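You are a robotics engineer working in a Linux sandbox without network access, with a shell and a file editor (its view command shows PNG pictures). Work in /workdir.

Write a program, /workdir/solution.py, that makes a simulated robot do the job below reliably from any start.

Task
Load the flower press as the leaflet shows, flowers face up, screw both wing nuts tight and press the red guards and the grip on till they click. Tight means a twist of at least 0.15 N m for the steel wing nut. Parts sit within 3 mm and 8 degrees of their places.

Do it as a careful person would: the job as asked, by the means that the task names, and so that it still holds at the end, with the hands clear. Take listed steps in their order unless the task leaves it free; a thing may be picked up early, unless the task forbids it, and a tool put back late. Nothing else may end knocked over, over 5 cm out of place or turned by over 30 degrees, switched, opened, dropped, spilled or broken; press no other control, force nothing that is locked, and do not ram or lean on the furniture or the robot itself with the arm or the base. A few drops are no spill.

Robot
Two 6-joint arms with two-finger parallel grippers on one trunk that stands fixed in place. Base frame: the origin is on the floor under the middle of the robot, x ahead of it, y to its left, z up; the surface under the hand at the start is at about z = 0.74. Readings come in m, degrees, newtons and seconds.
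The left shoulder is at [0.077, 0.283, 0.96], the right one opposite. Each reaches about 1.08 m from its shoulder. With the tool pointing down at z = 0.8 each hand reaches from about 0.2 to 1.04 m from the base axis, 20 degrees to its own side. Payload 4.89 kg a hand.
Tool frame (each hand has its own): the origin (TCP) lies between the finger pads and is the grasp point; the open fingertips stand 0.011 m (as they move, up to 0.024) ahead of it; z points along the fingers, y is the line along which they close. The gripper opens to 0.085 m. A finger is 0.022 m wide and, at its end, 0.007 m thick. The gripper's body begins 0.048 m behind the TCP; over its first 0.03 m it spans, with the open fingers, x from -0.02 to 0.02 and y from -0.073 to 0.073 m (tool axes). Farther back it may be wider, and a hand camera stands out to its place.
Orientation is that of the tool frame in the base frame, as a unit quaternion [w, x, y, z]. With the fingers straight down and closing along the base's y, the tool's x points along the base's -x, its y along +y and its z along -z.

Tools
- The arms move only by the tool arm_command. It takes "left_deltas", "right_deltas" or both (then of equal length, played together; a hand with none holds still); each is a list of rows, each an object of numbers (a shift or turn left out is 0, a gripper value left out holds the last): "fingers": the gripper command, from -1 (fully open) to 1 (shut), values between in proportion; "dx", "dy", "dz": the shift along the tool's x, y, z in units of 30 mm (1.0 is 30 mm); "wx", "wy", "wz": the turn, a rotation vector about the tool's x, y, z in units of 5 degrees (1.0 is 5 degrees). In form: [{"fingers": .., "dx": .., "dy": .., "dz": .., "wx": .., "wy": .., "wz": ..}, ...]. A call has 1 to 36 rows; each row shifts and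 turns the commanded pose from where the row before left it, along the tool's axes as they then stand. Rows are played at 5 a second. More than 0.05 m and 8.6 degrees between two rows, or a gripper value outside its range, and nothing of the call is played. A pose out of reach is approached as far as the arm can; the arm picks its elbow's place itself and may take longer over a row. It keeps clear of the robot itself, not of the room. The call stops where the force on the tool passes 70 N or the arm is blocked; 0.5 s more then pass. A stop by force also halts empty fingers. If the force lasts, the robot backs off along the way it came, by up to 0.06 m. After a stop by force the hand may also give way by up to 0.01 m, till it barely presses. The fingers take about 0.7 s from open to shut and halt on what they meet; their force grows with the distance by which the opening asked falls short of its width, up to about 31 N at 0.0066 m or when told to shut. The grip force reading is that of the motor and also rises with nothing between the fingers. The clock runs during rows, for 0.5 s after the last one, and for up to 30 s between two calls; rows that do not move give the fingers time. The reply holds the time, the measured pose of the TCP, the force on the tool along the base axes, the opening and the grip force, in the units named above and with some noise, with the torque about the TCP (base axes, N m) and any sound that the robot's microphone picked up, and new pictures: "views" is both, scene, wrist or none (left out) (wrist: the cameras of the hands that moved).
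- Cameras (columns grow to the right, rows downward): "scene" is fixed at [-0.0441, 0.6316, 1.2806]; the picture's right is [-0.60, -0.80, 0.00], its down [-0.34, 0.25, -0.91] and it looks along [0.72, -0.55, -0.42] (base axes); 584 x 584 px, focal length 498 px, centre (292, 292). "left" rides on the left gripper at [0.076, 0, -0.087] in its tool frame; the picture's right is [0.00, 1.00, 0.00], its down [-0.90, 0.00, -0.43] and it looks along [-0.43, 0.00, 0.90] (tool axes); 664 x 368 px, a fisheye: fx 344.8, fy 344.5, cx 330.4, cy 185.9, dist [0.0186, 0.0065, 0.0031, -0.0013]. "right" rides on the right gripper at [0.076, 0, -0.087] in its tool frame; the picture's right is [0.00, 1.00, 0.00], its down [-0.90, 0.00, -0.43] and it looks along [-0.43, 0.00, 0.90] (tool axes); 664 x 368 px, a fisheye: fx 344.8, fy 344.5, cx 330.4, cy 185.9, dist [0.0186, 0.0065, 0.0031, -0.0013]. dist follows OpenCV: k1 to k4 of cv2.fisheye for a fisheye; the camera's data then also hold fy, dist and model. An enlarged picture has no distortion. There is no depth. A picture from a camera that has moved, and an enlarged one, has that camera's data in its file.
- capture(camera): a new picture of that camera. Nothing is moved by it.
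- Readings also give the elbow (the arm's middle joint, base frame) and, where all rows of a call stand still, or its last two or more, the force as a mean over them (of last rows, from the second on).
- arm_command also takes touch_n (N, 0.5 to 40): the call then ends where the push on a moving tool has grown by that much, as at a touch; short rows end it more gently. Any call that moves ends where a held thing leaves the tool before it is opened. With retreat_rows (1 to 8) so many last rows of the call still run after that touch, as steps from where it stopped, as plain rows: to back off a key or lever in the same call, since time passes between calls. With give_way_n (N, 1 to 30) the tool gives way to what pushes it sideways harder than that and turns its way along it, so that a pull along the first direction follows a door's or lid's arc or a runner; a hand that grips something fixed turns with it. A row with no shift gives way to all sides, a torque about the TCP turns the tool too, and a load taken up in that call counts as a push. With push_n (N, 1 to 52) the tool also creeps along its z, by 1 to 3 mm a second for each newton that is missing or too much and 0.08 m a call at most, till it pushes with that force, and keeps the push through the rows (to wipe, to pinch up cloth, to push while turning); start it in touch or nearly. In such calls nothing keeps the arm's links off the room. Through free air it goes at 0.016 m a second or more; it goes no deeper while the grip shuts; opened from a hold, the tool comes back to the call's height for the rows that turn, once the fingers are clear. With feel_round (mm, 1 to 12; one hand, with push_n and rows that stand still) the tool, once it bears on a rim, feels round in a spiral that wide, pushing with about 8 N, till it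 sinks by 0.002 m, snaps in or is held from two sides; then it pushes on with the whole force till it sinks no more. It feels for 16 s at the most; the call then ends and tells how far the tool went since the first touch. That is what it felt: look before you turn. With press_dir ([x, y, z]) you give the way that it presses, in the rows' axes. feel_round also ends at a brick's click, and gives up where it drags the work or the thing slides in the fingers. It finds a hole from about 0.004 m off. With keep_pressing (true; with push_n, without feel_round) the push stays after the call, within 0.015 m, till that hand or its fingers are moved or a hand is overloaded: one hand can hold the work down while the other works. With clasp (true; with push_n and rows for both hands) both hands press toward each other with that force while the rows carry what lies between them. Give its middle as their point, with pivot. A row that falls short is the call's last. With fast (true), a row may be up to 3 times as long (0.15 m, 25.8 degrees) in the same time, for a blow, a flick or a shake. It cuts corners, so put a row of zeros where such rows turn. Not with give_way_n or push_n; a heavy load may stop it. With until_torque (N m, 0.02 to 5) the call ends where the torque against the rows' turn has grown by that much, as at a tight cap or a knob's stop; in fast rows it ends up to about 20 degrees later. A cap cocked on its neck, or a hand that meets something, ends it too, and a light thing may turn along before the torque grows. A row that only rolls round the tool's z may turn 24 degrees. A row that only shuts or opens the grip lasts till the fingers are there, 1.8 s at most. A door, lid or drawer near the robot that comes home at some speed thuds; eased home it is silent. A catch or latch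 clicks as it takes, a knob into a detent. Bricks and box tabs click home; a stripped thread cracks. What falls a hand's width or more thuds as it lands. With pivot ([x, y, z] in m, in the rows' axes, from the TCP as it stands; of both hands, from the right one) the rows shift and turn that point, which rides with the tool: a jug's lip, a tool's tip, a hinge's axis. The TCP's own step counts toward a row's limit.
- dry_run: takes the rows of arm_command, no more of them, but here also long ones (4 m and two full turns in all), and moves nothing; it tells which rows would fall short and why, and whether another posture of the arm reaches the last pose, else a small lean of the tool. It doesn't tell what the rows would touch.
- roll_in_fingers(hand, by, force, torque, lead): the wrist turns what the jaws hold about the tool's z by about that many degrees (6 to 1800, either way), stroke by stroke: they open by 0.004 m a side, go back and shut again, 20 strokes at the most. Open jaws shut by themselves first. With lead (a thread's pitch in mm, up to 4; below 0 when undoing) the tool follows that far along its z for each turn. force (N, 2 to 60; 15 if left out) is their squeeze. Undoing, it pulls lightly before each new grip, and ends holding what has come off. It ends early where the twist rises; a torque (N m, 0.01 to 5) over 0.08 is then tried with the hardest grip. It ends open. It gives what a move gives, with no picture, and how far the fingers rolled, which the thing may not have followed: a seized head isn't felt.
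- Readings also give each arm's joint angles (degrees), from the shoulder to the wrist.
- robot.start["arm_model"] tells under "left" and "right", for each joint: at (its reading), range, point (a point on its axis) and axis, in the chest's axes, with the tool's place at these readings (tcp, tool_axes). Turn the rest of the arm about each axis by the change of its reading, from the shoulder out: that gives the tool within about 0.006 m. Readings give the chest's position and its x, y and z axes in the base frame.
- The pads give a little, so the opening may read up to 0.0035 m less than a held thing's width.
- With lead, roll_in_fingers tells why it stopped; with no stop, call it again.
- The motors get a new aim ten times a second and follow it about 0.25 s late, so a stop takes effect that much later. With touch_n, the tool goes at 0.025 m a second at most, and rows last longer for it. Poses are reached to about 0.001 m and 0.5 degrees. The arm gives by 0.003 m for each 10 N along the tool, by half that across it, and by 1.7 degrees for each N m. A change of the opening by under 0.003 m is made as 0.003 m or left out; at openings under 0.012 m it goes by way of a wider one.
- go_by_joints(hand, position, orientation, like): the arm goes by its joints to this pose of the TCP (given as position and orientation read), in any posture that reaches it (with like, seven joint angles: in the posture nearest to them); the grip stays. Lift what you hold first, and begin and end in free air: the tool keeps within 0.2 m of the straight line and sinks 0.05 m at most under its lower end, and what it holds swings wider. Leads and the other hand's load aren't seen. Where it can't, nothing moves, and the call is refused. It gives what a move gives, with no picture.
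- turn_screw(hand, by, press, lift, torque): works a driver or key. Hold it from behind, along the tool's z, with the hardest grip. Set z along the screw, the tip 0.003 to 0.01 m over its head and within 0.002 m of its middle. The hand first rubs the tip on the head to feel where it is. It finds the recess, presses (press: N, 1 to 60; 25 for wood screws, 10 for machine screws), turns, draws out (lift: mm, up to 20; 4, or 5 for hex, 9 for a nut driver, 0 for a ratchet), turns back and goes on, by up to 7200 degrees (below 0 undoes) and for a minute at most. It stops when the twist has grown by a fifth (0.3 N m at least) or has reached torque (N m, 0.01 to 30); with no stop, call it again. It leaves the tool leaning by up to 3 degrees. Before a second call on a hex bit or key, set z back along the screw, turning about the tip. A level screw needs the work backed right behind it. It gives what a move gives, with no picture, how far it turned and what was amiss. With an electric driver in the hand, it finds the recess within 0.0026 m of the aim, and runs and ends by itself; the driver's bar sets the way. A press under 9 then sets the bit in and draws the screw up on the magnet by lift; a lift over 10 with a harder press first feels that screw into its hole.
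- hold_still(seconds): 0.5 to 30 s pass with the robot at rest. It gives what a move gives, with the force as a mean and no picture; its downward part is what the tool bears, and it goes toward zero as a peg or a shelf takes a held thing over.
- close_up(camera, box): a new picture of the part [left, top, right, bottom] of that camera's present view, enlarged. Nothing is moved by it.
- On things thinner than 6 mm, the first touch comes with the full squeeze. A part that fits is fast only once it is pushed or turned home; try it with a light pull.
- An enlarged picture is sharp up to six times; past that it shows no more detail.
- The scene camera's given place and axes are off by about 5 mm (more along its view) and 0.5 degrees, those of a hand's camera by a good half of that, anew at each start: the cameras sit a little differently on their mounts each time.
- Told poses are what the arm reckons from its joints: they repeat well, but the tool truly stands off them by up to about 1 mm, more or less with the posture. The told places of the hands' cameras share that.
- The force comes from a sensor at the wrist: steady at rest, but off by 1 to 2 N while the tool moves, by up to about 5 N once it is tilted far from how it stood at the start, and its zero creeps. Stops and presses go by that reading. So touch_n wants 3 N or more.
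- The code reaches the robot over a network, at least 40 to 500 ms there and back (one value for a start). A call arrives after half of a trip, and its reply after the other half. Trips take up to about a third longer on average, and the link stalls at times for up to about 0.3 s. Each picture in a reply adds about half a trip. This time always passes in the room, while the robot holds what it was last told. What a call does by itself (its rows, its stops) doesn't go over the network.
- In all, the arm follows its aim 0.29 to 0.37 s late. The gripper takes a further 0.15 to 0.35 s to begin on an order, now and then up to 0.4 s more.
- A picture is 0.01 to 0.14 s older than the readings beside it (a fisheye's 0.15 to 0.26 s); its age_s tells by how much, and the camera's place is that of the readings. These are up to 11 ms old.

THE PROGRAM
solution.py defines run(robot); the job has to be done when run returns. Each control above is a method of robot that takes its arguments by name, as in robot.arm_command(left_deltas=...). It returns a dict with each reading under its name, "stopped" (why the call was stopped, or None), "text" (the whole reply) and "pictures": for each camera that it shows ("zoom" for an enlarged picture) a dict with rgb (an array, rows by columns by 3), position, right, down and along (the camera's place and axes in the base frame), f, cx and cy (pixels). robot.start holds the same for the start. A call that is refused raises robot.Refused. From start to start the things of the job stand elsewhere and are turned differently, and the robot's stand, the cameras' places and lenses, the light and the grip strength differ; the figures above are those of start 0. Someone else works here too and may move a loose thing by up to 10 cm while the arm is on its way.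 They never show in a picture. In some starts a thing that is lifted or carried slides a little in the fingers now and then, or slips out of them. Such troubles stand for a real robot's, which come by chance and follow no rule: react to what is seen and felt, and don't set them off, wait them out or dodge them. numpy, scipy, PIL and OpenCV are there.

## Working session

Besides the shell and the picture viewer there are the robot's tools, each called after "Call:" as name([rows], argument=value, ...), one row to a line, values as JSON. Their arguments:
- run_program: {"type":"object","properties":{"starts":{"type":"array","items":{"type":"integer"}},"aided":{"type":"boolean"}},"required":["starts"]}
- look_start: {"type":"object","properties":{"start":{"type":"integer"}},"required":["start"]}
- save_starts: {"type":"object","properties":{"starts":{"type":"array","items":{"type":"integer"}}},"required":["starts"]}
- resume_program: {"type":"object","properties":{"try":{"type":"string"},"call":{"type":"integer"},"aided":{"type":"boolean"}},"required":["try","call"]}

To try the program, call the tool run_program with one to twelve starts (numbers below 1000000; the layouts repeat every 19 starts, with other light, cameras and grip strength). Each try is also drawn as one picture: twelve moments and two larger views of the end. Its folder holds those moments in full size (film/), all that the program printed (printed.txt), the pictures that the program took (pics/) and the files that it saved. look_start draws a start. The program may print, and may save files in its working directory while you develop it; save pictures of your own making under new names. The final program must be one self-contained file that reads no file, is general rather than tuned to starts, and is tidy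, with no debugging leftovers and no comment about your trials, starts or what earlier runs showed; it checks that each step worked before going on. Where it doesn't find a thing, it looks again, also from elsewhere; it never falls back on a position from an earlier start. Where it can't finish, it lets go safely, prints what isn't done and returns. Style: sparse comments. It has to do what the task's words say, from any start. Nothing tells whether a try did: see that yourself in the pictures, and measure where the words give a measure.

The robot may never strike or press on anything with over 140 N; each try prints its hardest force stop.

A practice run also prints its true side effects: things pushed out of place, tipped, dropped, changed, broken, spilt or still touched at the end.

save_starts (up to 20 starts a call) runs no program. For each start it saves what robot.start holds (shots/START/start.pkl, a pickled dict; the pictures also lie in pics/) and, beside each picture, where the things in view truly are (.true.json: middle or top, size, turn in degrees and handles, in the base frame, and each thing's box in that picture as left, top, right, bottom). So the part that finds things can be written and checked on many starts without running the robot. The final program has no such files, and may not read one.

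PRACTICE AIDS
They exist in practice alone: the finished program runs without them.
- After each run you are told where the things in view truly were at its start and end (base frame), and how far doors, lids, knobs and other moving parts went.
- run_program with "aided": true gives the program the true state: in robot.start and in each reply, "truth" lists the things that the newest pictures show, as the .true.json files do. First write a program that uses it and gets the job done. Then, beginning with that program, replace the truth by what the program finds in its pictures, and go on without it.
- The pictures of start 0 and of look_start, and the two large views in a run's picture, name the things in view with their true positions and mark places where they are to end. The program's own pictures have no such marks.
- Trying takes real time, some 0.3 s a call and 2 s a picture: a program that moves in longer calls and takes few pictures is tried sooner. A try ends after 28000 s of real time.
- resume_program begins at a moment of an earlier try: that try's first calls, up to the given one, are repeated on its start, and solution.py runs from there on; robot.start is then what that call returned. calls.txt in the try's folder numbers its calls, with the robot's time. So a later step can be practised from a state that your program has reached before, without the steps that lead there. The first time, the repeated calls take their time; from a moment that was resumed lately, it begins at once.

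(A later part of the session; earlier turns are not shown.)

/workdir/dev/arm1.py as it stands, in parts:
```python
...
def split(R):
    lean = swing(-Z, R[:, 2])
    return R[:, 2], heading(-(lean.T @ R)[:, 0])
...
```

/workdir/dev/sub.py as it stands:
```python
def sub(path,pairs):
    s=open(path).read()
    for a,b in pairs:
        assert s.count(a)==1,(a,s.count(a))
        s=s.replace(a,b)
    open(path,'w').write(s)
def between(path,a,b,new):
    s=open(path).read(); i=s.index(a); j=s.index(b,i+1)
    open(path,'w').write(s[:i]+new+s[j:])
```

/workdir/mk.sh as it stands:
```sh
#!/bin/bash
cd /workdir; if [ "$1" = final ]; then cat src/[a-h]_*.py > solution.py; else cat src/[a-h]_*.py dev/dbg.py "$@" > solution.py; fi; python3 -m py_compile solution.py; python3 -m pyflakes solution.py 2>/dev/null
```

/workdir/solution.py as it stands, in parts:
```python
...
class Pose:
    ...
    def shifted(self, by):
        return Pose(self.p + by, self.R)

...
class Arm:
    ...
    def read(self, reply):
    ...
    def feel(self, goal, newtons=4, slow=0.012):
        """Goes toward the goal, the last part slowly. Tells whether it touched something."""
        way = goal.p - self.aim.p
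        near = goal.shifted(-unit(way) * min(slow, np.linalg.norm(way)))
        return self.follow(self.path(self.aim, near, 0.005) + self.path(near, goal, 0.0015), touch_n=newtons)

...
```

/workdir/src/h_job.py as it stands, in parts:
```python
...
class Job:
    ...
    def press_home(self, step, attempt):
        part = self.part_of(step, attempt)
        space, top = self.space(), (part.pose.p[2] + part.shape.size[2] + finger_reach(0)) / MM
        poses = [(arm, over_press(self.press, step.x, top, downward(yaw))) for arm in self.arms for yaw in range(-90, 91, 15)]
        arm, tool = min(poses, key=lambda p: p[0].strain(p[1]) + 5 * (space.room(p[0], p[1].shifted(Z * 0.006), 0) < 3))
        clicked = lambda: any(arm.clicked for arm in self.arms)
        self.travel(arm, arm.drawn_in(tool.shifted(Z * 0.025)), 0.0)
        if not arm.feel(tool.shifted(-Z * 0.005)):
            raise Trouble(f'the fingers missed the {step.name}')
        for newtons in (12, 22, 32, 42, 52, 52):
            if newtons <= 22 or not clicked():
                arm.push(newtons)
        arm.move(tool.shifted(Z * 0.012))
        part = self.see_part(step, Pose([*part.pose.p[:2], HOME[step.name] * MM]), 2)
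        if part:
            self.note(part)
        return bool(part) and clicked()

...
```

Call:
run_program(starts=[55,74,79,80,81,84], aided=true)

```text
start 55: the program ran to its end; ended at 2042 s after 811 calls; force stops 0; side effects: none; picture: runs/056_start55/film.png
truly, at the start (base frame, m): flower press base middle [0.89, -0.049, 0.79], turned -90.0 degrees; corrugated divider middle [0.877, 0.087, 0.752], turned 8.0 degrees; flower blotter middle [0.891, -0.415, 0.752], turned -4.0 degrees; corrugated divider middle [0.887, 0.165, 0.752], turned 2.0 degrees; flower blotter middle [0.88, -0.262, 0.752], turned -1.0 degrees; corrugated divider middle [0.88, 0.236, 0.752], turned 0.0 degrees; flower blotter middle [0.861, -0.332, 0.752], turned 4.0 degrees; corrugated divider middle [0.883, 0.31, 0.752], turned -2.0 degrees; flower blotter middle [0.9, -0.517, 0.75], turned 19.0 degrees; corrugated divider middle [0.873, 0.422, 0.749], turned 26.0 degrees; flower press top middle [0.966, -0.186, 0.753], turned -168.0 degrees; thick washer middle [0.713, 0.252, 0.742], turned -77.0 degrees; thick washer middle [0.71, 0.334, 0.742], turned -87.0 degrees; steel wing nut middle [0.8, -0.129, 0.747], turned -66.0 degrees; steel wing nut middle [0.773, -0.448, 0.747], turned 102.0 degrees; stud guard middle [0.83, -0.064, 0.748], turned 124.0 degrees
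truly, at the end (base frame, m): flower press base middle [0.864, -0.05, 0.79], turned -76.0 degrees; corrugated divider middle [0.863, -0.049, 0.758], turned -76.0 degrees; flower blotter middle [0.864, -0.048, 0.762], turned 104.0 degrees; corrugated divider middle [0.863, -0.05, 0.766], turned -76.0 degrees; flower blotter middle [0.864, -0.049, 0.77], turned 104.0 degrees; corrugated divider middle [0.865, -0.049, 0.774], turned -76.0 degrees; flower blotter middle [0.864, -0.049, 0.778], turned 104.0 degrees; corrugated divider middle [0.864, -0.049, 0.79], turned -76.0 degrees; flower blotter middle [0.864, -0.049, 0.786], turned 104.0 degrees; corrugated divider middle [0.864, -0.049, 0.782], turned -76.0 degrees; flower press top middle [0.864, -0.049, 0.798], turned -75.0 degrees; thick washer middle [0.879, -0.108, 0.806], turned -108.0 degrees; thick washer middle [0.85, 0.01, 0.806], turned -114.0 degrees; steel wing nut middle [0.878, -0.109, 0.817], turned 90.0 degrees; steel wing nut middle [0.849, 0.01, 0.817], turned -95.0 degrees; stud guard middle [0.878, -0.109, 0.84], turned 121.0 degrees
Trying again: something is in the way of the fingers at the pink.
END t=2042 calls=811 pics=203 real=3192 mem=315 left=0 snaps=3

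start 74: the program ran to its end; ended at 2137 s after 873 calls; force stops 0; side effects: none; picture: runs/056_start74/film.png
truly, at the start (base frame, m): flower press base middle [0.89, -0.049, 0.79], turned -90.0 degrees; corrugated divider middle [0.877, 0.087, 0.752], turned 8.0 degrees; flower blotter middle [0.891, -0.415, 0.752], turned -4.0 degrees; corrugated divider middle [0.887, 0.165, 0.752], turned 2.0 degrees; flower blotter middle [0.88, -0.262, 0.752], turned -1.0 degrees; corrugated divider middle [0.88, 0.236, 0.752], turned 0.0 degrees; flower blotter middle [0.861, -0.332, 0.752], turned 4.0 degrees; corrugated divider middle [0.883, 0.31, 0.752], turned -2.0 degrees; flower blotter middle [0.9, -0.517, 0.75], turned 19.0 degrees; corrugated divider middle [0.873, 0.422, 0.749], turned 26.0 degrees; flower press top middle [0.966, -0.186, 0.753], turned -168.0 degrees; thick washer middle [0.713, 0.252, 0.742], turned -77.0 degrees; thick washer middle [0.71, 0.334, 0.742], turned -87.0 degrees; steel wing nut middle [0.8, -0.129, 0.747], turned -66.0 degrees; steel wing nut middle [0.773, -0.448, 0.747], turned 102.0 degrees; stud guard middle [0.83, -0.064, 0.748], turned 124.0 degrees
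truly, at the end (base frame, m): flower press base middle [0.86, -0.056, 0.79], turned -81.0 degrees; corrugated divider middle [0.86, -0.055, 0.758], turned -81.0 degrees; flower blotter middle [0.861, -0.056, 0.762], turned 99.0 degrees; corrugated divider middle [0.86, -0.056, 0.766], turned -81.0 degrees; flower blotter middle [0.861, -0.057, 0.77], turned 99.0 degrees; corrugated divider middle [0.861, -0.055, 0.774], turned -81.0 degrees; flower blotter middle [0.86, -0.056, 0.778], turned 99.0 degrees; corrugated divider middle [0.86, -0.055, 0.79], turned -81.0 degrees; flower blotter middle [0.861, -0.057, 0.786], turned 100.0 degrees; corrugated divider middle [0.86, -0.056, 0.782], turned -81.0 degrees; flower press top middle [0.86, -0.055, 0.798], turned -80.0 degrees; thick washer middle [0.871, -0.116, 0.806], turned -112.0 degrees; thick washer middle [0.85, 0.004, 0.806], turned -113.0 degrees; steel wing nut middle [0.87, -0.116, 0.817], turned 80.0 degrees; steel wing nut middle [0.85, 0.005, 0.817], turned -101.0 degrees; stud guard middle [0.87, -0.116, 0.84], turned 117.0 degrees
Trying again: the divider slipped out.
Trying again: something is in the way of the fingers at the divider.
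Trying again: something is in the way of the fingers at the divider.
Trying again: the nut slipped out.
END t=2137 calls=873 pics=226 real=3198 mem=323 left=0 snaps=3

start 79: the program ran to its end; ended at 2018 s after 820 calls; force stops 0; side effects: none; picture: runs/056_start79/film.png
truly, at the start (base frame, m): flower press base middle [0.682, 0.045, 0.79], turned 84.0 degrees; corrugated divider middle [0.694, 0.183, 0.752], turned 6.0 degrees; flower blotter middle [0.673, -0.314, 0.752], turned 1.0 degrees; corrugated divider middle [0.68, 0.262, 0.752], turned 1.0 degrees; flower blotter middle [0.704, -0.162, 0.752], turned 1.0 degrees; corrugated divider middle [0.752, 0.338, 0.749], turned 4.0 degrees; flower blotter middle [0.698, -0.23, 0.752], turned 4.0 degrees; corrugated divider middle [0.68, 0.41, 0.752], turned -1.0 degrees; flower blotter middle [0.684, -0.406, 0.752], turned 15.0 degrees; corrugated divider middle [0.676, 0.533, 0.748], turned 7.0 degrees; flower press top middle [0.804, 0.042, 0.746], turned 94.0 degrees; thick washer middle [0.544, 0.401, 0.75], turned -92.0 degrees; thick washer middle [0.51, 0.483, 0.742], turned -92.0 degrees; steel wing nut middle [0.61, 0.019, 0.747], turned -62.0 degrees; steel wing nut middle [0.559, -0.168, 0.747], turned -34.0 degrees; stud guard middle [0.576, 0.277, 0.748], turned -76.0 degrees
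truly, at the end (base frame, m): flower press base middle [0.684, 0.045, 0.79], turned 76.0 degrees; corrugated divider middle [0.684, 0.044, 0.758], turned -103.0 degrees; flower blotter middle [0.685, 0.045, 0.762], turned 76.0 degrees; corrugated divider middle [0.684, 0.045, 0.766], turned -104.0 degrees; flower blotter middle [0.685, 0.045, 0.77], turned 76.0 degrees; corrugated divider middle [0.684, 0.045, 0.774], turned -103.0 degrees; flower blotter middle [0.685, 0.044, 0.778], turned 76.0 degrees; corrugated divider middle [0.685, 0.045, 0.782], turned -104.0 degrees; flower blotter middle [0.685, 0.045, 0.786], turned 76.0 degrees; corrugated divider middle [0.685, 0.045, 0.79], turned -104.0 degrees; flower press top middle [0.684, 0.045, 0.798], turned 77.0 degrees; thick washer middle [0.67, -0.014, 0.806], turned 164.0 degrees; thick washer middle [0.698, 0.104, 0.806], turned -148.0 degrees; steel wing nut middle [0.67, -0.015, 0.817], turned -126.0 degrees; steel wing nut middle [0.699, 0.104, 0.817], turned 51.0 degrees; stud guard middle [0.699, 0.104, 0.84], turned -93.0 degrees
Trying again: the fingers slip on the nut.
Trying again: the fingers missed the grip.
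END t=2018 calls=820 pics=205 real=3058 mem=438 left=0 snaps=3

start 80: the program ran to its end; ended at 2071 s after 842 calls; force stops 0; side effects: none; picture: runs/056_start80/film.png
truly, at the start (base frame, m): flower press base middle [0.84, -0.022, 0.79], turned 22.0 degrees; corrugated divider middle [0.85, 0.082, 0.752], turned 6.0 degrees; flower blotter middle [0.845, -0.412, 0.752], turned -4.0 degrees; corrugated divider middle [0.844, 0.153, 0.752], turned -1.0 degrees; flower blotter middle [0.842, -0.267, 0.752], turned 1.0 degrees; corrugated divider middle [0.841, 0.239, 0.752], turned -1.0 degrees; flower blotter middle [0.822, -0.338, 0.752], turned 2.0 degrees; corrugated divider middle [0.83, 0.31, 0.752], turned -1.0 degrees; flower blotter middle [0.819, -0.485, 0.752], turned 0.0 degrees; corrugated divider middle [0.921, 0.424, 0.748], turned -3.0 degrees; flower press top middle [0.805, -0.194, 0.756], turned -6.0 degrees; thick washer middle [0.676, 0.311, 0.742], turned -89.0 degrees; thick washer middle [0.661, 0.366, 0.742], turned -90.0 degrees; steel wing nut middle [0.753, -0.12, 0.747], turned -142.0 degrees; steel wing nut middle [0.713, -0.377, 0.747], turned 80.0 degrees; stud guard middle [0.845, -0.132, 0.748], turned 58.0 degrees
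truly, at the end (base frame, m): flower press base middle [0.803, -0.019, 0.79], turned -31.0 degrees; corrugated divider middle [0.803, -0.021, 0.758], turned -30.0 degrees; flower blotter middle [0.804, -0.019, 0.762], turned -31.0 degrees; corrugated divider middle [0.804, -0.019, 0.774], turned -31.0 degrees; flower blotter middle [0.803, -0.019, 0.77], turned -31.0 degrees; corrugated divider middle [0.803, -0.02, 0.766], turned -31.0 degrees; flower blotter middle [0.804, -0.019, 0.778], turned -30.0 degrees; corrugated divider middle [0.803, -0.019, 0.782], turned -30.0 degrees; flower blotter middle [0.804, -0.019, 0.786], turned -30.0 degrees; corrugated divider middle [0.804, -0.019, 0.79], turned -30.0 degrees; flower press top middle [0.804, -0.019, 0.798], turned -30.0 degrees; thick washer middle [0.856, -0.05, 0.806], turned -118.0 degrees; thick washer middle [0.751, 0.011, 0.806], turned -120.0 degrees; steel wing nut middle [0.751, 0.012, 0.817], turned -66.0 degrees; steel wing nut middle [0.856, -0.05, 0.817], turned 75.0 degrees; stud guard middle [0.751, 0.012, 0.84], turned 106.0 degrees
Trying again: something is in the way of the fingers at the divider.
Trying again: something is in the way of the fingers at the pink.
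Trying again: something is in the way of the fingers at the divider.
Trying again: the fingers did not close on the divider.
Trying again: something is in the way of the fingers at the divider.
END t=2071 calls=842 pics=218 real=2992 mem=315 left=0 snaps=3

start 81: the program ran to its end; ended at 2046 s after 824 calls; force stops 0; side effects: none; picture: runs/056_start81/film.png
truly, at the start (base frame, m): flower press base middle [0.858, -0.017, 0.79], turned -24.0 degrees; corrugated divider middle [0.847, 0.138, 0.752], turned 6.0 degrees; flower blotter middle [0.816, -0.358, 0.752], turned 0.0 degrees; corrugated divider middle [0.817, 0.214, 0.752], turned -3.0 degrees; flower blotter middle [0.83, -0.212, 0.752], turned -1.0 degrees; corrugated divider middle [0.81, 0.291, 0.752], turned -1.0 degrees; flower blotter middle [0.806, -0.284, 0.752], turned -3.0 degrees; corrugated divider middle [0.849, 0.363, 0.752], turned -4.0 degrees; flower blotter middle [0.824, -0.469, 0.75], turned 8.0 degrees; corrugated divider middle [0.904, 0.463, 0.749], turned 4.0 degrees; flower press top middle [0.852, -0.145, 0.756], turned 1.0 degrees; thick washer middle [0.678, 0.323, 0.747], turned -88.0 degrees; thick washer middle [0.693, 0.414, 0.75], turned -87.0 degrees; steel wing nut middle [0.697, -0.43, 0.747], turned -113.0 degrees; steel wing nut middle [0.693, -0.147, 0.747], turned 111.0 degrees; stud guard middle [0.804, 0.078, 0.748], turned -140.0 degrees
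truly, at the end (base frame, m): flower press base middle [0.821, -0.039, 0.79], turned -35.0 degrees; corrugated divider middle [0.821, -0.039, 0.758], turned -35.0 degrees; flower blotter middle [0.821, -0.039, 0.762], turned -35.0 degrees; corrugated divider middle [0.82, -0.039, 0.766], turned -35.0 degrees; flower blotter middle [0.82, -0.039, 0.77], turned -35.0 degrees; corrugated divider middle [0.821, -0.038, 0.774], turned -35.0 degrees; flower blotter middle [0.82, -0.039, 0.778], turned -36.0 degrees; corrugated divider middle [0.821, -0.038, 0.79], turned -35.0 degrees; flower blotter middle [0.821, -0.039, 0.786], turned -35.0 degrees; corrugated divider middle [0.821, -0.039, 0.782], turned -35.0 degrees; flower press top middle [0.819, -0.039, 0.798], turned -35.0 degrees; thick washer middle [0.87, -0.073, 0.806], turned 33.0 degrees; thick washer middle [0.771, -0.004, 0.806], turned 142.0 degrees; steel wing nut middle [0.771, -0.004, 0.817], turned 83.0 degrees; steel wing nut middle [0.87, -0.074, 0.817], turned -88.0 degrees; stud guard middle [0.771, -0.004, 0.84], turned -127.0 degrees
Trying again: something is in the way of the fingers at the divider.
Trying again: something is in the way of the fingers at the divider.
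Trying again: the fingers slip on the nut.
END t=2046 calls=824 pics=204 real=3161 mem=315 left=0 snaps=3

start 84: the program ran to its end; ended at 2045 s after 844 calls; force stops 0; side effects: none; picture: runs/056_start84/film.png
truly, at the start (base frame, m): flower press base middle [0.733, 0.004, 0.79], turned -38.0 degrees; corrugated divider middle [0.742, 0.123, 0.752], turned 2.0 degrees; flower blotter middle [0.755, -0.357, 0.752], turned -4.0 degrees; corrugated divider middle [0.717, 0.218, 0.752], turned 4.0 degrees; flower blotter middle [0.73, -0.21, 0.752], turned 1.0 degrees; corrugated divider middle [0.72, 0.291, 0.752], turned 2.0 degrees; flower blotter middle [0.73, -0.277, 0.752], turned 0.0 degrees; corrugated divider middle [0.718, 0.358, 0.752], turned 2.0 degrees; flower blotter middle [0.824, -0.474, 0.742], turned 19.0 degrees; corrugated divider middle [0.733, 0.454, 0.752], turned 9.0 degrees; flower press top middle [0.717, -0.158, 0.756], turned -3.0 degrees; thick washer middle [0.602, 0.29, 0.742], turned -112.0 degrees; thick washer middle [0.56, 0.393, 0.742], turned -96.0 degrees; steel wing nut middle [0.615, -0.069, 0.747], turned -127.0 degrees; steel wing nut middle [0.579, -0.121, 0.747], turned -15.0 degrees; stud guard middle [0.59, 0.113, 0.748], turned 88.0 degrees
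truly, at the end (base frame, m): flower press base middle [0.744, 0.011, 0.79], turned -48.0 degrees; corrugated divider middle [0.744, 0.011, 0.758], turned -49.0 degrees; flower blotter middle [0.744, 0.011, 0.762], turned -49.0 degrees; corrugated divider middle [0.744, 0.011, 0.766], turned -48.0 degrees; flower blotter middle [0.744, 0.012, 0.77], turned -48.0 degrees; corrugated divider middle [0.743, 0.01, 0.774], turned -48.0 degrees; flower blotter middle [0.745, 0.011, 0.778], turned -48.0 degrees; corrugated divider middle [0.743, 0.01, 0.782], turned -48.0 degrees; flower blotter middle [0.744, 0.011, 0.786], turned -48.0 degrees; corrugated divider middle [0.744, 0.011, 0.79], turned -48.0 degrees; flower press top middle [0.743, 0.011, 0.798], turned -48.0 degrees; thick washer middle [0.785, -0.034, 0.806], turned -84.0 degrees; thick washer middle [0.703, 0.056, 0.806], turned -138.0 degrees; steel wing nut middle [0.784, -0.035, 0.817], turned 95.0 degrees; steel wing nut middle [0.703, 0.057, 0.817], turned 48.0 degrees; stud guard middle [0.784, -0.035, 0.84], turned 72.0 degrees
Trying again: something is in the way of the fingers at the pink.
Trying again: the fingers slip on the nut.
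END t=2045 calls=844 pics=209 real=3071 mem=315 left=0 snaps=3
```

```bash
cd /workdir; rm -rf src_056; cp -r src src_056; for s in 79 81 84; do echo == $s; grep -n -B7 -A3 "fingers slip" runs/056_start$s/log.txt | cut -c1-330; done; echo; grep -n -B14 -A25 "missed the grip" runs/056_start79/log.txt | cut -c1-260
```

```text
== 79
402-1658.9 #652    ~ see_part best_of [v168,v169] q0.62 d [-0.1  -0.08  0.68] rot [ -0.5  -0.  154.6]
403-1658.9 #652   = see_part nut(61.0 0.7 69.3 y154.6 t0.0) q0.62
404-1658.9 #652  = tighten True
405-1658.9 #652  > tighten nut@-61,76 0
406-1675.7 #659   ~ fit_press fit [v170] q0.79 d [-1.41  1.31 -0.02] rot [ 0. -0. -0.]
407-1689.5 #666   . r {'until_torque': 0.25} [672.3 -10.8 836.8] F [-2.1, 1.6, 0.7] M [0.01, 0.06, 0.28] w 0.0195 stopped in row 13 (right hand): the torque grew by the amount asked; the commanded pose is now the measured one
408-1690.4 #667   . r {'until_torque': 0.1} [672.3 -10.6 837. ] F [0.1, 0.1, 0.6] M [0.03, 0.02, 0.0] w 0.0277 stopped in row 2 (right hand): the torque grew by the amount asked; the commanded pose is now the measured one
409:1698.1 #670  ! tighten Trouble('the fingers slip on the nut')
410-1698.1 #670  > recover
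411-1698.1 #670  > tighten nut@-61,76 1
412-1706.8 #675     ~ fit_press fit [v171,v172] q0.78 d [ 0.27 -0.36  0.16] rot [-0.  -0.  -2.8]
== 81
420-1618.1 #635   . l {'until_torque': 0.25} [761.4 -20.3 838.5] F [-0.5, 0.1, 0.8] M [-0.02, -0.04, 0.02] w 0.0182
421-1634.9 #639   . l {'until_torque': 0.25} [761.4 -20.2 838.3] F [-0.3, 0.0, 1.3] M [-0.01, -0.02, 0.02] w 0.0189
422-1654.8 #643   . l {'until_torque': 0.25} [760.6 -20.2 838. ] F [0.3, 1.7, 1.4] M [-0.1, 0.02, 0.13] w 0.0157
423-1668.3 #647   . l {'until_torque': 0.25} [761.6 -20.1 838.3] F [0.6, 1.7, 1.0] M [-0.08, -0.06, 0.16] w 0.0163 stopped in row 13 (left hand): the torque grew by the amount asked; the commanded pose is now the measured one
424-1669.9 #648   . l {'until_torque': 0.1} [761.7 -19.7 837.6] F [-0.2, 0.4, 0.5] M [-0.02, 0.06, 0.09] w 0.0208 stopped in row 5 (left hand): the torque grew by the amount asked; the commanded pose is now the measured one
425-1671.0 #649   . l {'until_torque': 0.16} [762.2 -19.2 837.6] F [0.5, 0.3, 1.1] M [0.01, -0.01, 0.1] w 0.0211 stopped in row 3 (left hand): the torque grew by the amount asked; the commanded pose is now the measured one
426-1672.0 #650   . l {'until_torque': 0.15} [762.4 -18.8 837.7] F [0.1, 0.9, 1.1] M [-0.01, -0.05, 0.1] w 0.0208 stopped in row 2 (left hand): the torque grew by the amount asked; the commanded pose is now the measured one
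427:1680.2 #653  ! tighten Trouble('the fingers slip on the nut')
428-1680.2 #653  > recover
429-1680.2 #653  > tighten nut@61,76 1
430-1689.0 #658     ~ fit_press fit [v164,v165] q0.30 d [-0.38  0.04  0.18] rot [-0.  0. -1.]
== 84
440-1608.1 #651   . l {'until_torque': 0.25} [688.   45.4 838.5] F [-0.1, -0.4, -0.2] M [0.09, -0.02, -0.01] w 0.0188
441-1624.7 #655   . l {'until_torque': 0.25} [688.   45.6 838. ] F [0.1, -0.9, -0.2] M [0.14, -0.01, -0.01] w 0.0188
442-1646.6 #659   . l {'until_torque': 0.25} [688.5  45.6 838.3] F [0.4, -0.4, 0.4] M [0.06, 0.08, -0.03] w 0.0168
443-1659.4 #663   . l {'until_torque': 0.25} [688.8  45.5 838. ] F [-0.1, -0.4, 0.0] M [0.07, 0.0, -0.02] w 0.0211 stopped in row 12 (left hand): the torque grew by the amount asked; the commanded pose is now the measured one
444-1660.6 #664   . l {'until_torque': 0.25} [689.7  46.7 837.5] F [0.3, 0.3, -1.3] M [0.05, 0.05, 0.03] w 0.0182 stopped in row 3 (left hand): the torque grew by the amount asked; the commanded pose is now the measured one
445-1662.1 #665   . l {'until_torque': 0.2} [690.1  46.4 837.3] F [0.4, -0.9, 0.5] M [0.14, -0.01, 0.07] w 0.0208 stopped in row 5 (left hand): the torque grew by the amount asked; the commanded pose is now the measured one
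446-1663.2 #666   . l {'until_torque': 0.15999999999999998} [690.5  47.  837.1] F [0.8, 0.2, 0.3] M [0.12, 0.09, 0.08] w 0.0211 stopped in row 2 (left hand): the torque grew by the amount asked; the commanded pose is now the measured one
447:1671.0 #669  ! tighten Trouble('the fingers slip on the nut')
448-1671.0 #669  > recover
449-1671.0 #669  > tighten nut@61,76 1
450-1679.9 #674     ~ fit_press fit [v169,v170] q0.18 d [ 0.88 -0.83  0.07] rot [-0.  -0.  -0.6]

495-1936.1 #784    ~ fit_press fit [v197] q0.75 d [ 1.02 -0.02 -0.16] rot [-0.  -0.   0.1]
496-1937.6 #786    ~ see_load fit [v198] q0.92 d [-0.3   0.01  0.01] rot [-0.1  0.3 -0. ]
497-1942.3 #789    . r {'touch_n': 4} [665.8  45.9 838.7] F [-3.2, 1.0, 1.0] M [0.01, -0.29, -0.14] w 0.0273 stopped in row 6 (right hand): the force on the tool changed by as much as was asked; the commanded pose now lies on the row's line, as far along as t
498-1944.3 #790    . r {'push_n': 6} [665.7  46.1 838.7] F [-3.6, 0.6, 6.1] M [0.01, -0.36, -0.14] w 0.0273
499-1953.8 #791    . r {'push_n': 8, 'feel_round': 3} [663.1  44.  829.7] F [-3.1, 1.5, 2.8] M [0.07, -0.17, -0.09] w 0.0269 the right tool went since the first touch: [-0.0023, -0.0021, -0.0089] stopped in row 6 (right hand): it sank and bears again, or is he
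500-1955.2 #792    = release grip(681.2 45.5 795.0 y106.7 t0.5) q0.74 rel (-2.0 2.2 55.1 y30.3 t0.5) tool (662.4 44.1 828.6 y2 t56.4)
501-1955.2 #792  = load False
502-1955.2 #792  > load grip@0,58
503-1964.8 #797     ~ fit_press fit [v199,v200] q0.83 d [-0.22 -1.58 -0.18] rot [-0. -0.  0.]
504-1964.8 #797    = press (683.6 45.3 739.8 y76.4 t0.0)
505-1964.8 #797    ~ see_part best_of [v199,v200] q0.66 d [-1.15  0.06 -1.78] rot [ 0.8 -0.9  0. ]
506-1964.8 #797   = see_part grip(0.2 0.9 55.8 y30.0 t0.0) q0.66
507-1964.8 #797  = load True
508-1964.8 #797  > press_home grip@0,58 0
509:1979.7 #801  ! press_home Trouble('the fingers missed the grip')
510-1979.7 #801  > recover
511-1979.7 #801  > press_home grip@0,58 1
512-1987.7 #806     ~ fit_press fit [v201,v202] q0.84 d [ 0.73 -0.45  0.35] rot [-0.   0.  -0.1]
513-1987.7 #806    = press (684.4 44.9 740.3 y76.3 t0.0)
514-1987.7 #806    ~ see_part best_of [v201,v202] q0.66 d [-0.29 -0.36 -1.17] rot [ 0.3  1.5 -5.8]
515-1987.7 #806   = see_part grip(-0.2 1.7 54.4 y-5.7 t0.0) q0.66
516-1996.2 #809   . l {'touch_n': 4} [685.4  44.5 853.9] F [1.0, 0.7, 1.4] M [-0.1, 0.14, 0.01] w 0.0 stopped in row 13 (left hand): the force on the tool changed by as much as was asked; the commanded pose now lies on the row's line, as far along as t
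517-1998.2 #810   . l {'push_n': 12} [685.6  44.3 853.5] F [-0.7, 1.7, 10.6] M [-0.04, 0.28, 0.0] w 0.0
518-2000.2 #811   . l {'push_n': 22} [685.4  44.3 852.4] F [-3.5, 2.8, 20.6] M [0.01, 0.33, 0.01] w 0.0 heard: snap
519-2012.9 #819     ~ fit_press fit [v203,v204] q0.82 d [0.26 0.26 0.5 ] rot [-0.  0. -0.]
520-2012.9 #819    = press (684.6 45.1 740.5 y76.3 t0.0)
521-2012.9 #819    ~ see_part best_of [v203,v204] q0.67 d [ 0.24 -0.33 -0.55] rot [-0.6  1.1  0.4]
522-2012.9 #819   = see_part grip(-0.8 1.7 53.1 y0.4 t0.0) q0.67
523-2012.9 #819  = press_home True
524-2012.9 #819  > withdraw
525-2012.9 #819   > recover
```

```bash
cd /workdir; sed -n 408,445p runs/056_start81/log.txt | cut -c1-250; echo; sed -n 430,470p runs/056_start84/log.txt | cut -c1-250
```

```text
1433.5 #586  = load True
1433.5 #586  > tighten nut@61,76 0
1450.7 #593   ~ fit_press fit [v163] q0.74 d [1.6  2.46 0.08] rot [-0.   0.   0.8]
1468.1 #599   . l {'until_torque': 0.25} [761.3 -20.  838.3] F [0.0, 1.1, 1.5] M [-0.12, 0.01, 0.01] w 0.0182
1484.6 #603   . l {'until_torque': 0.25} [761.3 -20.4 838. ] F [0.2, 0.6, 1.2] M [-0.07, 0.05, 0.01] w 0.0182
1501.0 #607   . l {'until_torque': 0.25} [761.4 -20.4 838.3] F [0.4, 0.4, 1.5] M [-0.06, 0.08, 0.02] w 0.0189
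1517.8 #611   . l {'until_torque': 0.25} [761.6 -20.5 837.9] F [-0.1, 0.4, 1.2] M [-0.07, 0.02, 0.01] w 0.0179
1534.5 #615   . l {'until_torque': 0.25} [761.4 -20.5 838.4] F [-0.4, 0.5, 1.1] M [-0.1, -0.02, 0.02] w 0.0182
1551.3 #619   . l {'until_torque': 0.25} [761.5 -20.2 838.3] F [-0.4, 0.8, 1.6] M [-0.13, -0.03, 0.03] w 0.0182
1567.8 #623   . l {'until_torque': 0.25} [761.3 -20.5 838.3] F [0.2, 0.6, 1.3] M [-0.09, 0.05, 0.02] w 0.0189
1584.4 #627   . l {'until_torque': 0.25} [761.4 -20.1 838. ] F [0.0, 0.2, 1.0] M [-0.06, 0.03, 0.03] w 0.0179
1601.0 #631   . l {'until_torque': 0.25} [761.4 -20.3 838. ] F [-0.5, 0.2, 0.9] M [-0.02, -0.06, 0.03] w 0.0182
1618.1 #635   . l {'until_torque': 0.25} [761.4 -20.3 838.5] F [-0.5, 0.1, 0.8] M [-0.02, -0.04, 0.02] w 0.0182
1634.9 #639   . l {'until_torque': 0.25} [761.4 -20.2 838.3] F [-0.3, 0.0, 1.3] M [-0.01, -0.02, 0.02] w 0.0189
1654.8 #643   . l {'until_torque': 0.25} [760.6 -20.2 838. ] F [0.3, 1.7, 1.4] M [-0.1, 0.02, 0.13] w 0.0157
1668.3 #647   . l {'until_torque': 0.25} [761.6 -20.1 838.3] F [0.6, 1.7, 1.0] M [-0.08, -0.06, 0.16] w 0.0163 stopped in row 13 (left hand): the torque grew by the amount asked; the commanded pose is now the measured one
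1669.9 #648   . l {'until_torque': 0.1} [761.7 -19.7 837.6] F [-0.2, 0.4, 0.5] M [-0.02, 0.06, 0.09] w 0.0208 stopped in row 5 (left hand): the torque grew by the amount asked; the commanded pose is now the measured one
1671.0 #649   . l {'until_torque': 0.16} [762.2 -19.2 837.6] F [0.5, 0.3, 1.1] M [0.01, -0.01, 0.1] w 0.0211 stopped in row 3 (left hand): the torque grew by the amount asked; the commanded pose is now the measured one
1672.0 #650   . l {'until_torque': 0.15} [762.4 -18.8 837.7] F [0.1, 0.9, 1.1] M [-0.01, -0.05, 0.1] w 0.0208 stopped in row 2 (left hand): the torque grew by the amount asked; the commanded pose is now the measured one
1680.2 #653  ! tighten Trouble('the fingers slip on the nut')
1680.2 #653  > recover
1680.2 #653  > tighten nut@61,76 1
1689.0 #658     ~ fit_press fit [v164,v165] q0.30 d [-0.38  0.04  0.18] rot [-0.  0. -1.]
1689.0 #658     ~ fit_press fit [v164,v165] q0.22 d [0.54 0.01 0.05] rot [ 0.  -0.  -0.3]
1702.9 #664     ~ find_press best_of [v166,v167,v168] q0.69 d [2.61 4.4  0.59] rot [ 0.   0.  -5.8]
1712.7 #668     ~ fit_press fit [v169,v170] q0.63 d [-0.18 -0.16  0.16] rot [ 0.  -0.  -0.1]
1712.7 #668    = press (818.1 -42.5 740.2 y148.5 t0.0)
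1712.7 #668    ~ see_part best_of [v164,v165] q0.66 d [-0.58 -0.5  -3.43] rot [  0.5   0.1 117.9]
1712.7 #668   = see_part nut(61.3 0.3 68.9 y117.9 t0.0) q0.66
1728.9 #674   ~ fit_press fit [v171] q0.71 d [ 0.87  1.7  -0.05] rot [-0. -0.  1.]
1739.9 #680   . l {'until_torque': 0.25} [768.4  -8.4 837.7] F [2.2, 1.6, 0.9] M [-0.1, -0.09, 0.4] w 0.0192 stopped in row 5 (left hand): the torque grew by the amount asked; the commanded pose is now the measured one
1760.2 #690     ~ fit_press fit [v172,v173] q0.62 d [0.69 1.65 0.05] rot [ 0.  -0.  -2.4]
1760.2 #690    = press (819.7 -39.1 740.0 y147.0 t0.0)
1760.2 #690    ~ see_part best_of [v172,v173] q0.64 d [ 0.15 -0.25  0.08] rot [ -0.5   0.2 117.6]
1760.2 #690   = see_part nut(61.0 0.4 68.7 y117.6 t0.0) q0.64
1760.2 #690  = tighten True
1760.2 #690  > tighten nut@-61,76 0
1783.3 #698   ~ fit_press fit [v174] q0.70 d [-0.12  0.6  -0.03] rot [-0.  -0.  -0.6]

1442.2 #610   ~ fit_press fit [v168] q0.66 d [ 1.11  1.45 -0.12] rot [ 0.  -0.   1.3]
1458.3 #615   . l {'until_torque': 0.25} [688.1  45.4 838.3] F [-0.1, -0.3, 0.3] M [0.03, 0.01, 0.01] w 0.0188
1474.9 #619   . l {'until_torque': 0.25} [688.1  45.4 838.5] F [0.1, -0.6, 0.5] M [0.08, 0.0, 0.0] w 0.0182
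1491.4 #623   . l {'until_torque': 0.25} [688.2  45.3 838.3] F [0.2, -0.6, 0.0] M [0.07, 0.05, -0.01] w 0.0182
1508.2 #627   . l {'until_torque': 0.25} [688.   45.5 838.1] F [-0.1, -0.5, 0.4] M [0.06, -0.04, 0.0] w 0.0185
1525.0 #631   . l {'until_torque': 0.25} [688.4  45.  838.4] F [0.0, -0.6, 0.4] M [0.08, 0.01, -0.01] w 0.0185
1541.6 #635   . l {'until_torque': 0.25} [688.   45.3 838.4] F [0.3, -0.3, -0.1] M [0.04, 0.04, -0.01] w 0.0188
1558.4 #639   . l {'until_torque': 0.25} [688.4  45.5 838.5] F [-0.2, -0.6, 0.0] M [0.06, 0.0, 0.0] w 0.0182
1575.0 #643   . l {'until_torque': 0.25} [688.1  45.3 838.4] F [0.5, -0.8, 0.4] M [0.1, 0.09, -0.01] w 0.0182
1591.5 #647   . l {'until_torque': 0.25} [687.9  45.3 838.4] F [0.4, -0.3, 0.5] M [0.05, 0.07, -0.01] w 0.0185
1608.1 #651   . l {'until_torque': 0.25} [688.   45.4 838.5] F [-0.1, -0.4, -0.2] M [0.09, -0.02, -0.01] w 0.0188
1624.7 #655   . l {'until_torque': 0.25} [688.   45.6 838. ] F [0.1, -0.9, -0.2] M [0.14, -0.01, -0.01] w 0.0188
1646.6 #659   . l {'until_torque': 0.25} [688.5  45.6 838.3] F [0.4, -0.4, 0.4] M [0.06, 0.08, -0.03] w 0.0168
1659.4 #663   . l {'until_torque': 0.25} [688.8  45.5 838. ] F [-0.1, -0.4, 0.0] M [0.07, 0.0, -0.02] w 0.0211 stopped in row 12 (left hand): the torque grew by the amount asked; the commanded pose is now the measured one
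1660.6 #664   . l {'until_torque': 0.25} [689.7  46.7 837.5] F [0.3, 0.3, -1.3] M [0.05, 0.05, 0.03] w 0.0182 stopped in row 3 (left hand): the torque grew by the amount asked; the commanded pose is now the measured one
1662.1 #665   . l {'until_torque': 0.2} [690.1  46.4 837.3] F [0.4, -0.9, 0.5] M [0.14, -0.01, 0.07] w 0.0208 stopped in row 5 (left hand): the torque grew by the amount asked; the commanded pose is now the measured one
1663.2 #666   . l {'until_torque': 0.15999999999999998} [690.5  47.  837.1] F [0.8, 0.2, 0.3] M [0.12, 0.09, 0.08] w 0.0211 stopped in row 2 (left hand): the torque grew by the amount asked; the commanded pose is now the measured one
1671.0 #669  ! tighten Trouble('the fingers slip on the nut')
1671.0 #669  > recover
1671.0 #669  > tighten nut@61,76 1
1679.9 #674     ~ fit_press fit [v169,v170] q0.18 d [ 0.88 -0.83  0.07] rot [-0.  -0.  -0.6]
1679.9 #674     ~ fit_press fit [v169,v170] q0.21 d [ 0.54 -0.72 -0.06] rot [-0.  -0.  -1.1]
1695.7 #680     ~ find_press best_of [v171,v172,v173] q0.68 d [5.23 1.08 0.21] rot [ 0.   0.  -5.8]
1706.0 #684     ~ fit_press fit [v174,v175] q0.63 d [ 0.28 -0.13  0.24] rot [-0.  -0.  -0.3]
1706.0 #684    = press (741.9 8.7 740.2 y135.9 t0.0)
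1706.0 #684    ~ see_part best_of [v169,v170] q0.61 d [ 0.73  0.28 -2.45] rot [ 0.4 -1.2 97.1]
1706.0 #684   = see_part nut(61.4 -0.4 69.8 y97.1 t0.0) q0.61
1722.4 #690   ~ fit_press fit [v176] q0.67 d [ 0.72  1.55 -0.14] rot [ 0.  -0.   0.6]
1734.8 #696   . l {'until_torque': 0.25} [699.8  53.7 838.3] F [3.5, 1.1, 0.1] M [0.03, -0.04, 0.43] w 0.0188 stopped in row 13 (left hand): the torque grew by the amount asked; the commanded pose is now the measured one
1754.1 #706     ~ fit_press fit [v177,v178] q0.56 d [ 2.18  0.58 -0.08] rot [-0.  -0.  -2.5]
1754.1 #706    = press (744.8 10.9 739.9 y133.9 t0.0)
1754.1 #706    ~ see_part best_of [v177,v178] q0.62 d [0.27 0.08 1.04] rot [-0.1 -0.1 96.2]
1754.1 #706   = see_part nut(61.3 -0.7 69.6 y96.2 t0.0) q0.62
1754.1 #706  = tighten True
1754.1 #706  > tighten nut@-61,76 0
1776.9 #714   ~ fit_press fit [v179] q0.79 d [-0.63  1.   -0.05] rot [ 0.  -0.  -0.5]
1788.9 #720   . r {'until_torque': 0.25} [783.1 -32.2 837.6] F [-6.4, 0.2, -0.4] M [-0.03, -0.36, 0.5] w 0.0195 stopped in row 11 (right hand): the torque grew by the amount asked; the commanded pose is now the measured one
1808.6 #730     ~ fit_press fit [v180,v181] q0.37 d [ 0.5   0.46 -0.01] rot [-0.   0.   0.1]
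1808.6 #730     ~ fit_press fit [v180,v181] q0.86 d [-1.63 -1.54  0.15] rot [-0.   0.  -1.2]
1808.6 #730    = press (742.6 10.3 740.2 y132.3 t0.0)
1808.6 #730    ~ see_part best_of [v180,v181] q0.59 d [ 0.26  0.71 -0.05] rot [ -1.2  -1.3 142.5]
```

```bash
cd /workdir; ls dev data; head -50 dev/sd.py
```

```text
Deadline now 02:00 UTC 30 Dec
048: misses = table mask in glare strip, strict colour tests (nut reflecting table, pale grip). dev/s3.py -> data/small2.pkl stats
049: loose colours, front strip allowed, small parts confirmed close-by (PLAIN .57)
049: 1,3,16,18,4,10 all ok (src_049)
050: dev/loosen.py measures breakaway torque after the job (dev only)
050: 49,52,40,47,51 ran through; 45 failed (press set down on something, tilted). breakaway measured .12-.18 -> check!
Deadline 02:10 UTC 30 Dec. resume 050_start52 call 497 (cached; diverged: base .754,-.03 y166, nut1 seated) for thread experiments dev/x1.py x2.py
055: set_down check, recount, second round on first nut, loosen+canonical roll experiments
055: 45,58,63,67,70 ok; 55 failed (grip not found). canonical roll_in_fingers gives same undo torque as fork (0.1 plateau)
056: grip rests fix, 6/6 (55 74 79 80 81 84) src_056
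data:
0.pkl
1.pkl
10.pkl
11.pkl
12.pkl
13.pkl
14.pkl
15.pkl
16.pkl
17.pkl
18.pkl
2.pkl
3.pkl
4.pkl
5.pkl
6.pkl
7.pkl
8.pkl
9.pkl
afar.pkl
all.pkl
grips.pkl
plates.pkl
small.pkl
small2.pkl
smalls.pkl
smalls2.pkl
tints.pkl

dev:
arm1.py
c1.py
c2.py
c3.py
common.py
dbg.py
e1.py
e10.py
e11.py
e12.py
e13.py
e14.py
e15.py
e16.py
e17.py
e18.py
e19.py
e2.py
e20.py
e21.py
e3.py
e4.py
e5.py
e6.py
e7.py
e8.py
e9.py
f1.py
g.py
g1.py
g2.py
g3.py
g4.py
g5.py
g6.py
lib.py
lib0.py
loosen.py
m1.py
m2.py
m3.py
nuts.py
p1.py
p2.py
s1.py
s2.py
s3.py
s4.py
sd.py
slack.py
slides.py
stage.py
sub.py
t1.py
t10.py
t11.py
t12.py
t13.py
t14.py
t15.py
t16.py
t17.py
t18.py
t19.py
t2.py
t20.py
t21.py
t22.py
t23.py
t24.py
t25.py
t26.py
t27.py
t28.py
t29.py
t3.py
t4.py
t5.py
t6.py
t7.py
t8.py
t9.py
truth.py
v.py
v1.py
vz.py
x.py
x1.py
x2.py
x2lib.py
x3.py
x_hand.py
xlib.py
import re,glob,collections
D=collections.defaultdict(list)
for f in sorted(glob.glob('runs/0[45]*/log.txt')):
    if f<'runs/043': continue
    mv=None; ind=False
    for l in open(f):
        m=re.search(r'> take (\w+)\(.*drop(\d+) to\(([-\d.]+) ([-\d.]+) ([-\d.]+) y([-\d.]+) t([-\d.]+)',l)
        if m: mv=m
        m=re.search(r'= set_down (\w+)\(([-\d.]+) ([-\d.]+) ([-\d.]+)',l)
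        if m and mv:
            k=m[1] if m[1] in('base','nut','guard','washer','grip','top') else 'sheet'
            D[k].append('%.1f/%s%s'%(float(m[4])-float(mv[5]),mv[2],'' if float(mv[7])<3 else 't%.0f'%float(mv[7])))
for k,v in D.items(): print(k,*v)
```

View /workdir/runs/056_start74/film.png

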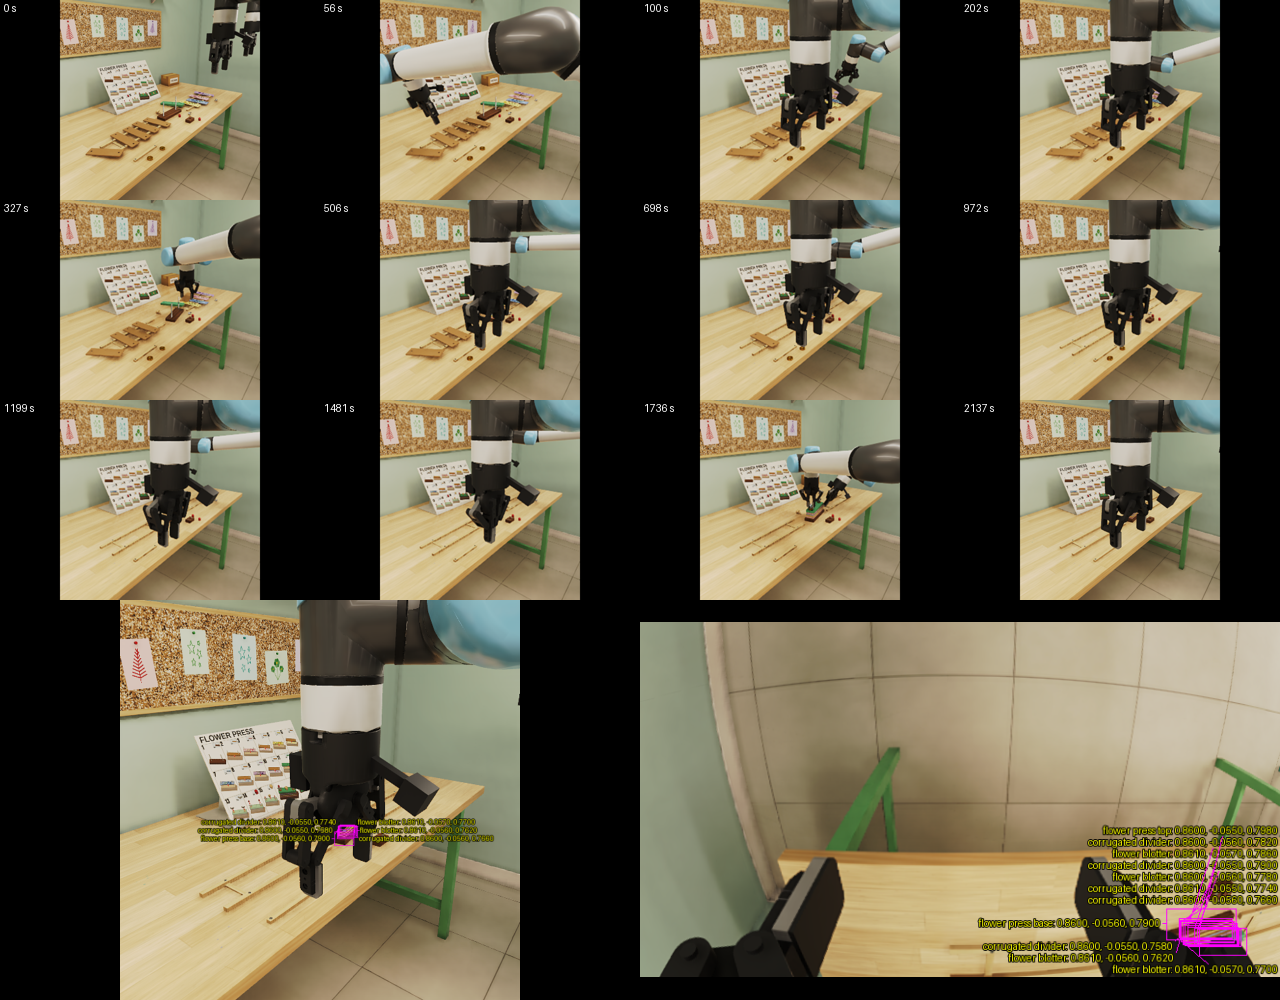

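```bash
cd /workdir; python3 - <<'E'
exec(open('dev/sub.py').read())
sub('src/h_job.py',[("if not arm.feel(tool.shifted(-Z * 0.005)):","if not arm.feel(tool.shifted(-Z * 0.008)):")])
E
./mk.sh final; python3 - <<'E'
import ast,re,collections
s=open('/workdir/solution.py').read(); t=ast.parse(s)
words=collections.Counter(re.findall(r'[A-Za-z_]\w*',s))
for n in ast.walk(t):
    if isinstance(n,(ast.FunctionDef,ast.ClassDef)) and words[n.name]<2: print('unused',n.name)
    if isinstance(n,ast.Name) and isinstance(n.ctx,ast.Store) and words[n.id]<2: print('unused var',n.id,n.lineno)
    if isinstance(n,ast.Attribute) and isinstance(n.ctx,ast.Store) and words[n.attr]<2: print('unused attr',n.attr)
    if isinstance(n,ast.FunctionDef):
        names=collections.Counter(x.id for x in ast.walk(n) if isinstance(x,ast.Name) and isinstance(x.ctx,ast.Load))
        for a in n.args.args:
            if not names[a.arg] and a.arg!='self': print('unused arg',n.name,a.arg)
        for x in ast.walk(n):
            if isinstance(x,ast.Name) and isinstance(x.ctx,ast.Store) and not names[x.id] and x.id!='_': print('unused local',n.name,x.id)
L=s.split('\n'); print(len(L),collections.Counter(min(len(l)//10*10,200) for l in L if len(l)>119))
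print([l for l in L if '#' in l and '----' not in l])
E
./mk.sh
```

```text
unused local misfit weight
unused run
unused __mul__
unused __call__
1852 Counter({120: 38, 130: 12, 140: 1})
['# The hand as boxes: x range, y range and z range in the tool frame.', '# The attitudes in which small parts come to rest, and how far a part may be off each of them.', '            # What is let go within 30 degrees of upright rights itself.', '                # The second nut settles the stack, so the first is tightened once more.']
```

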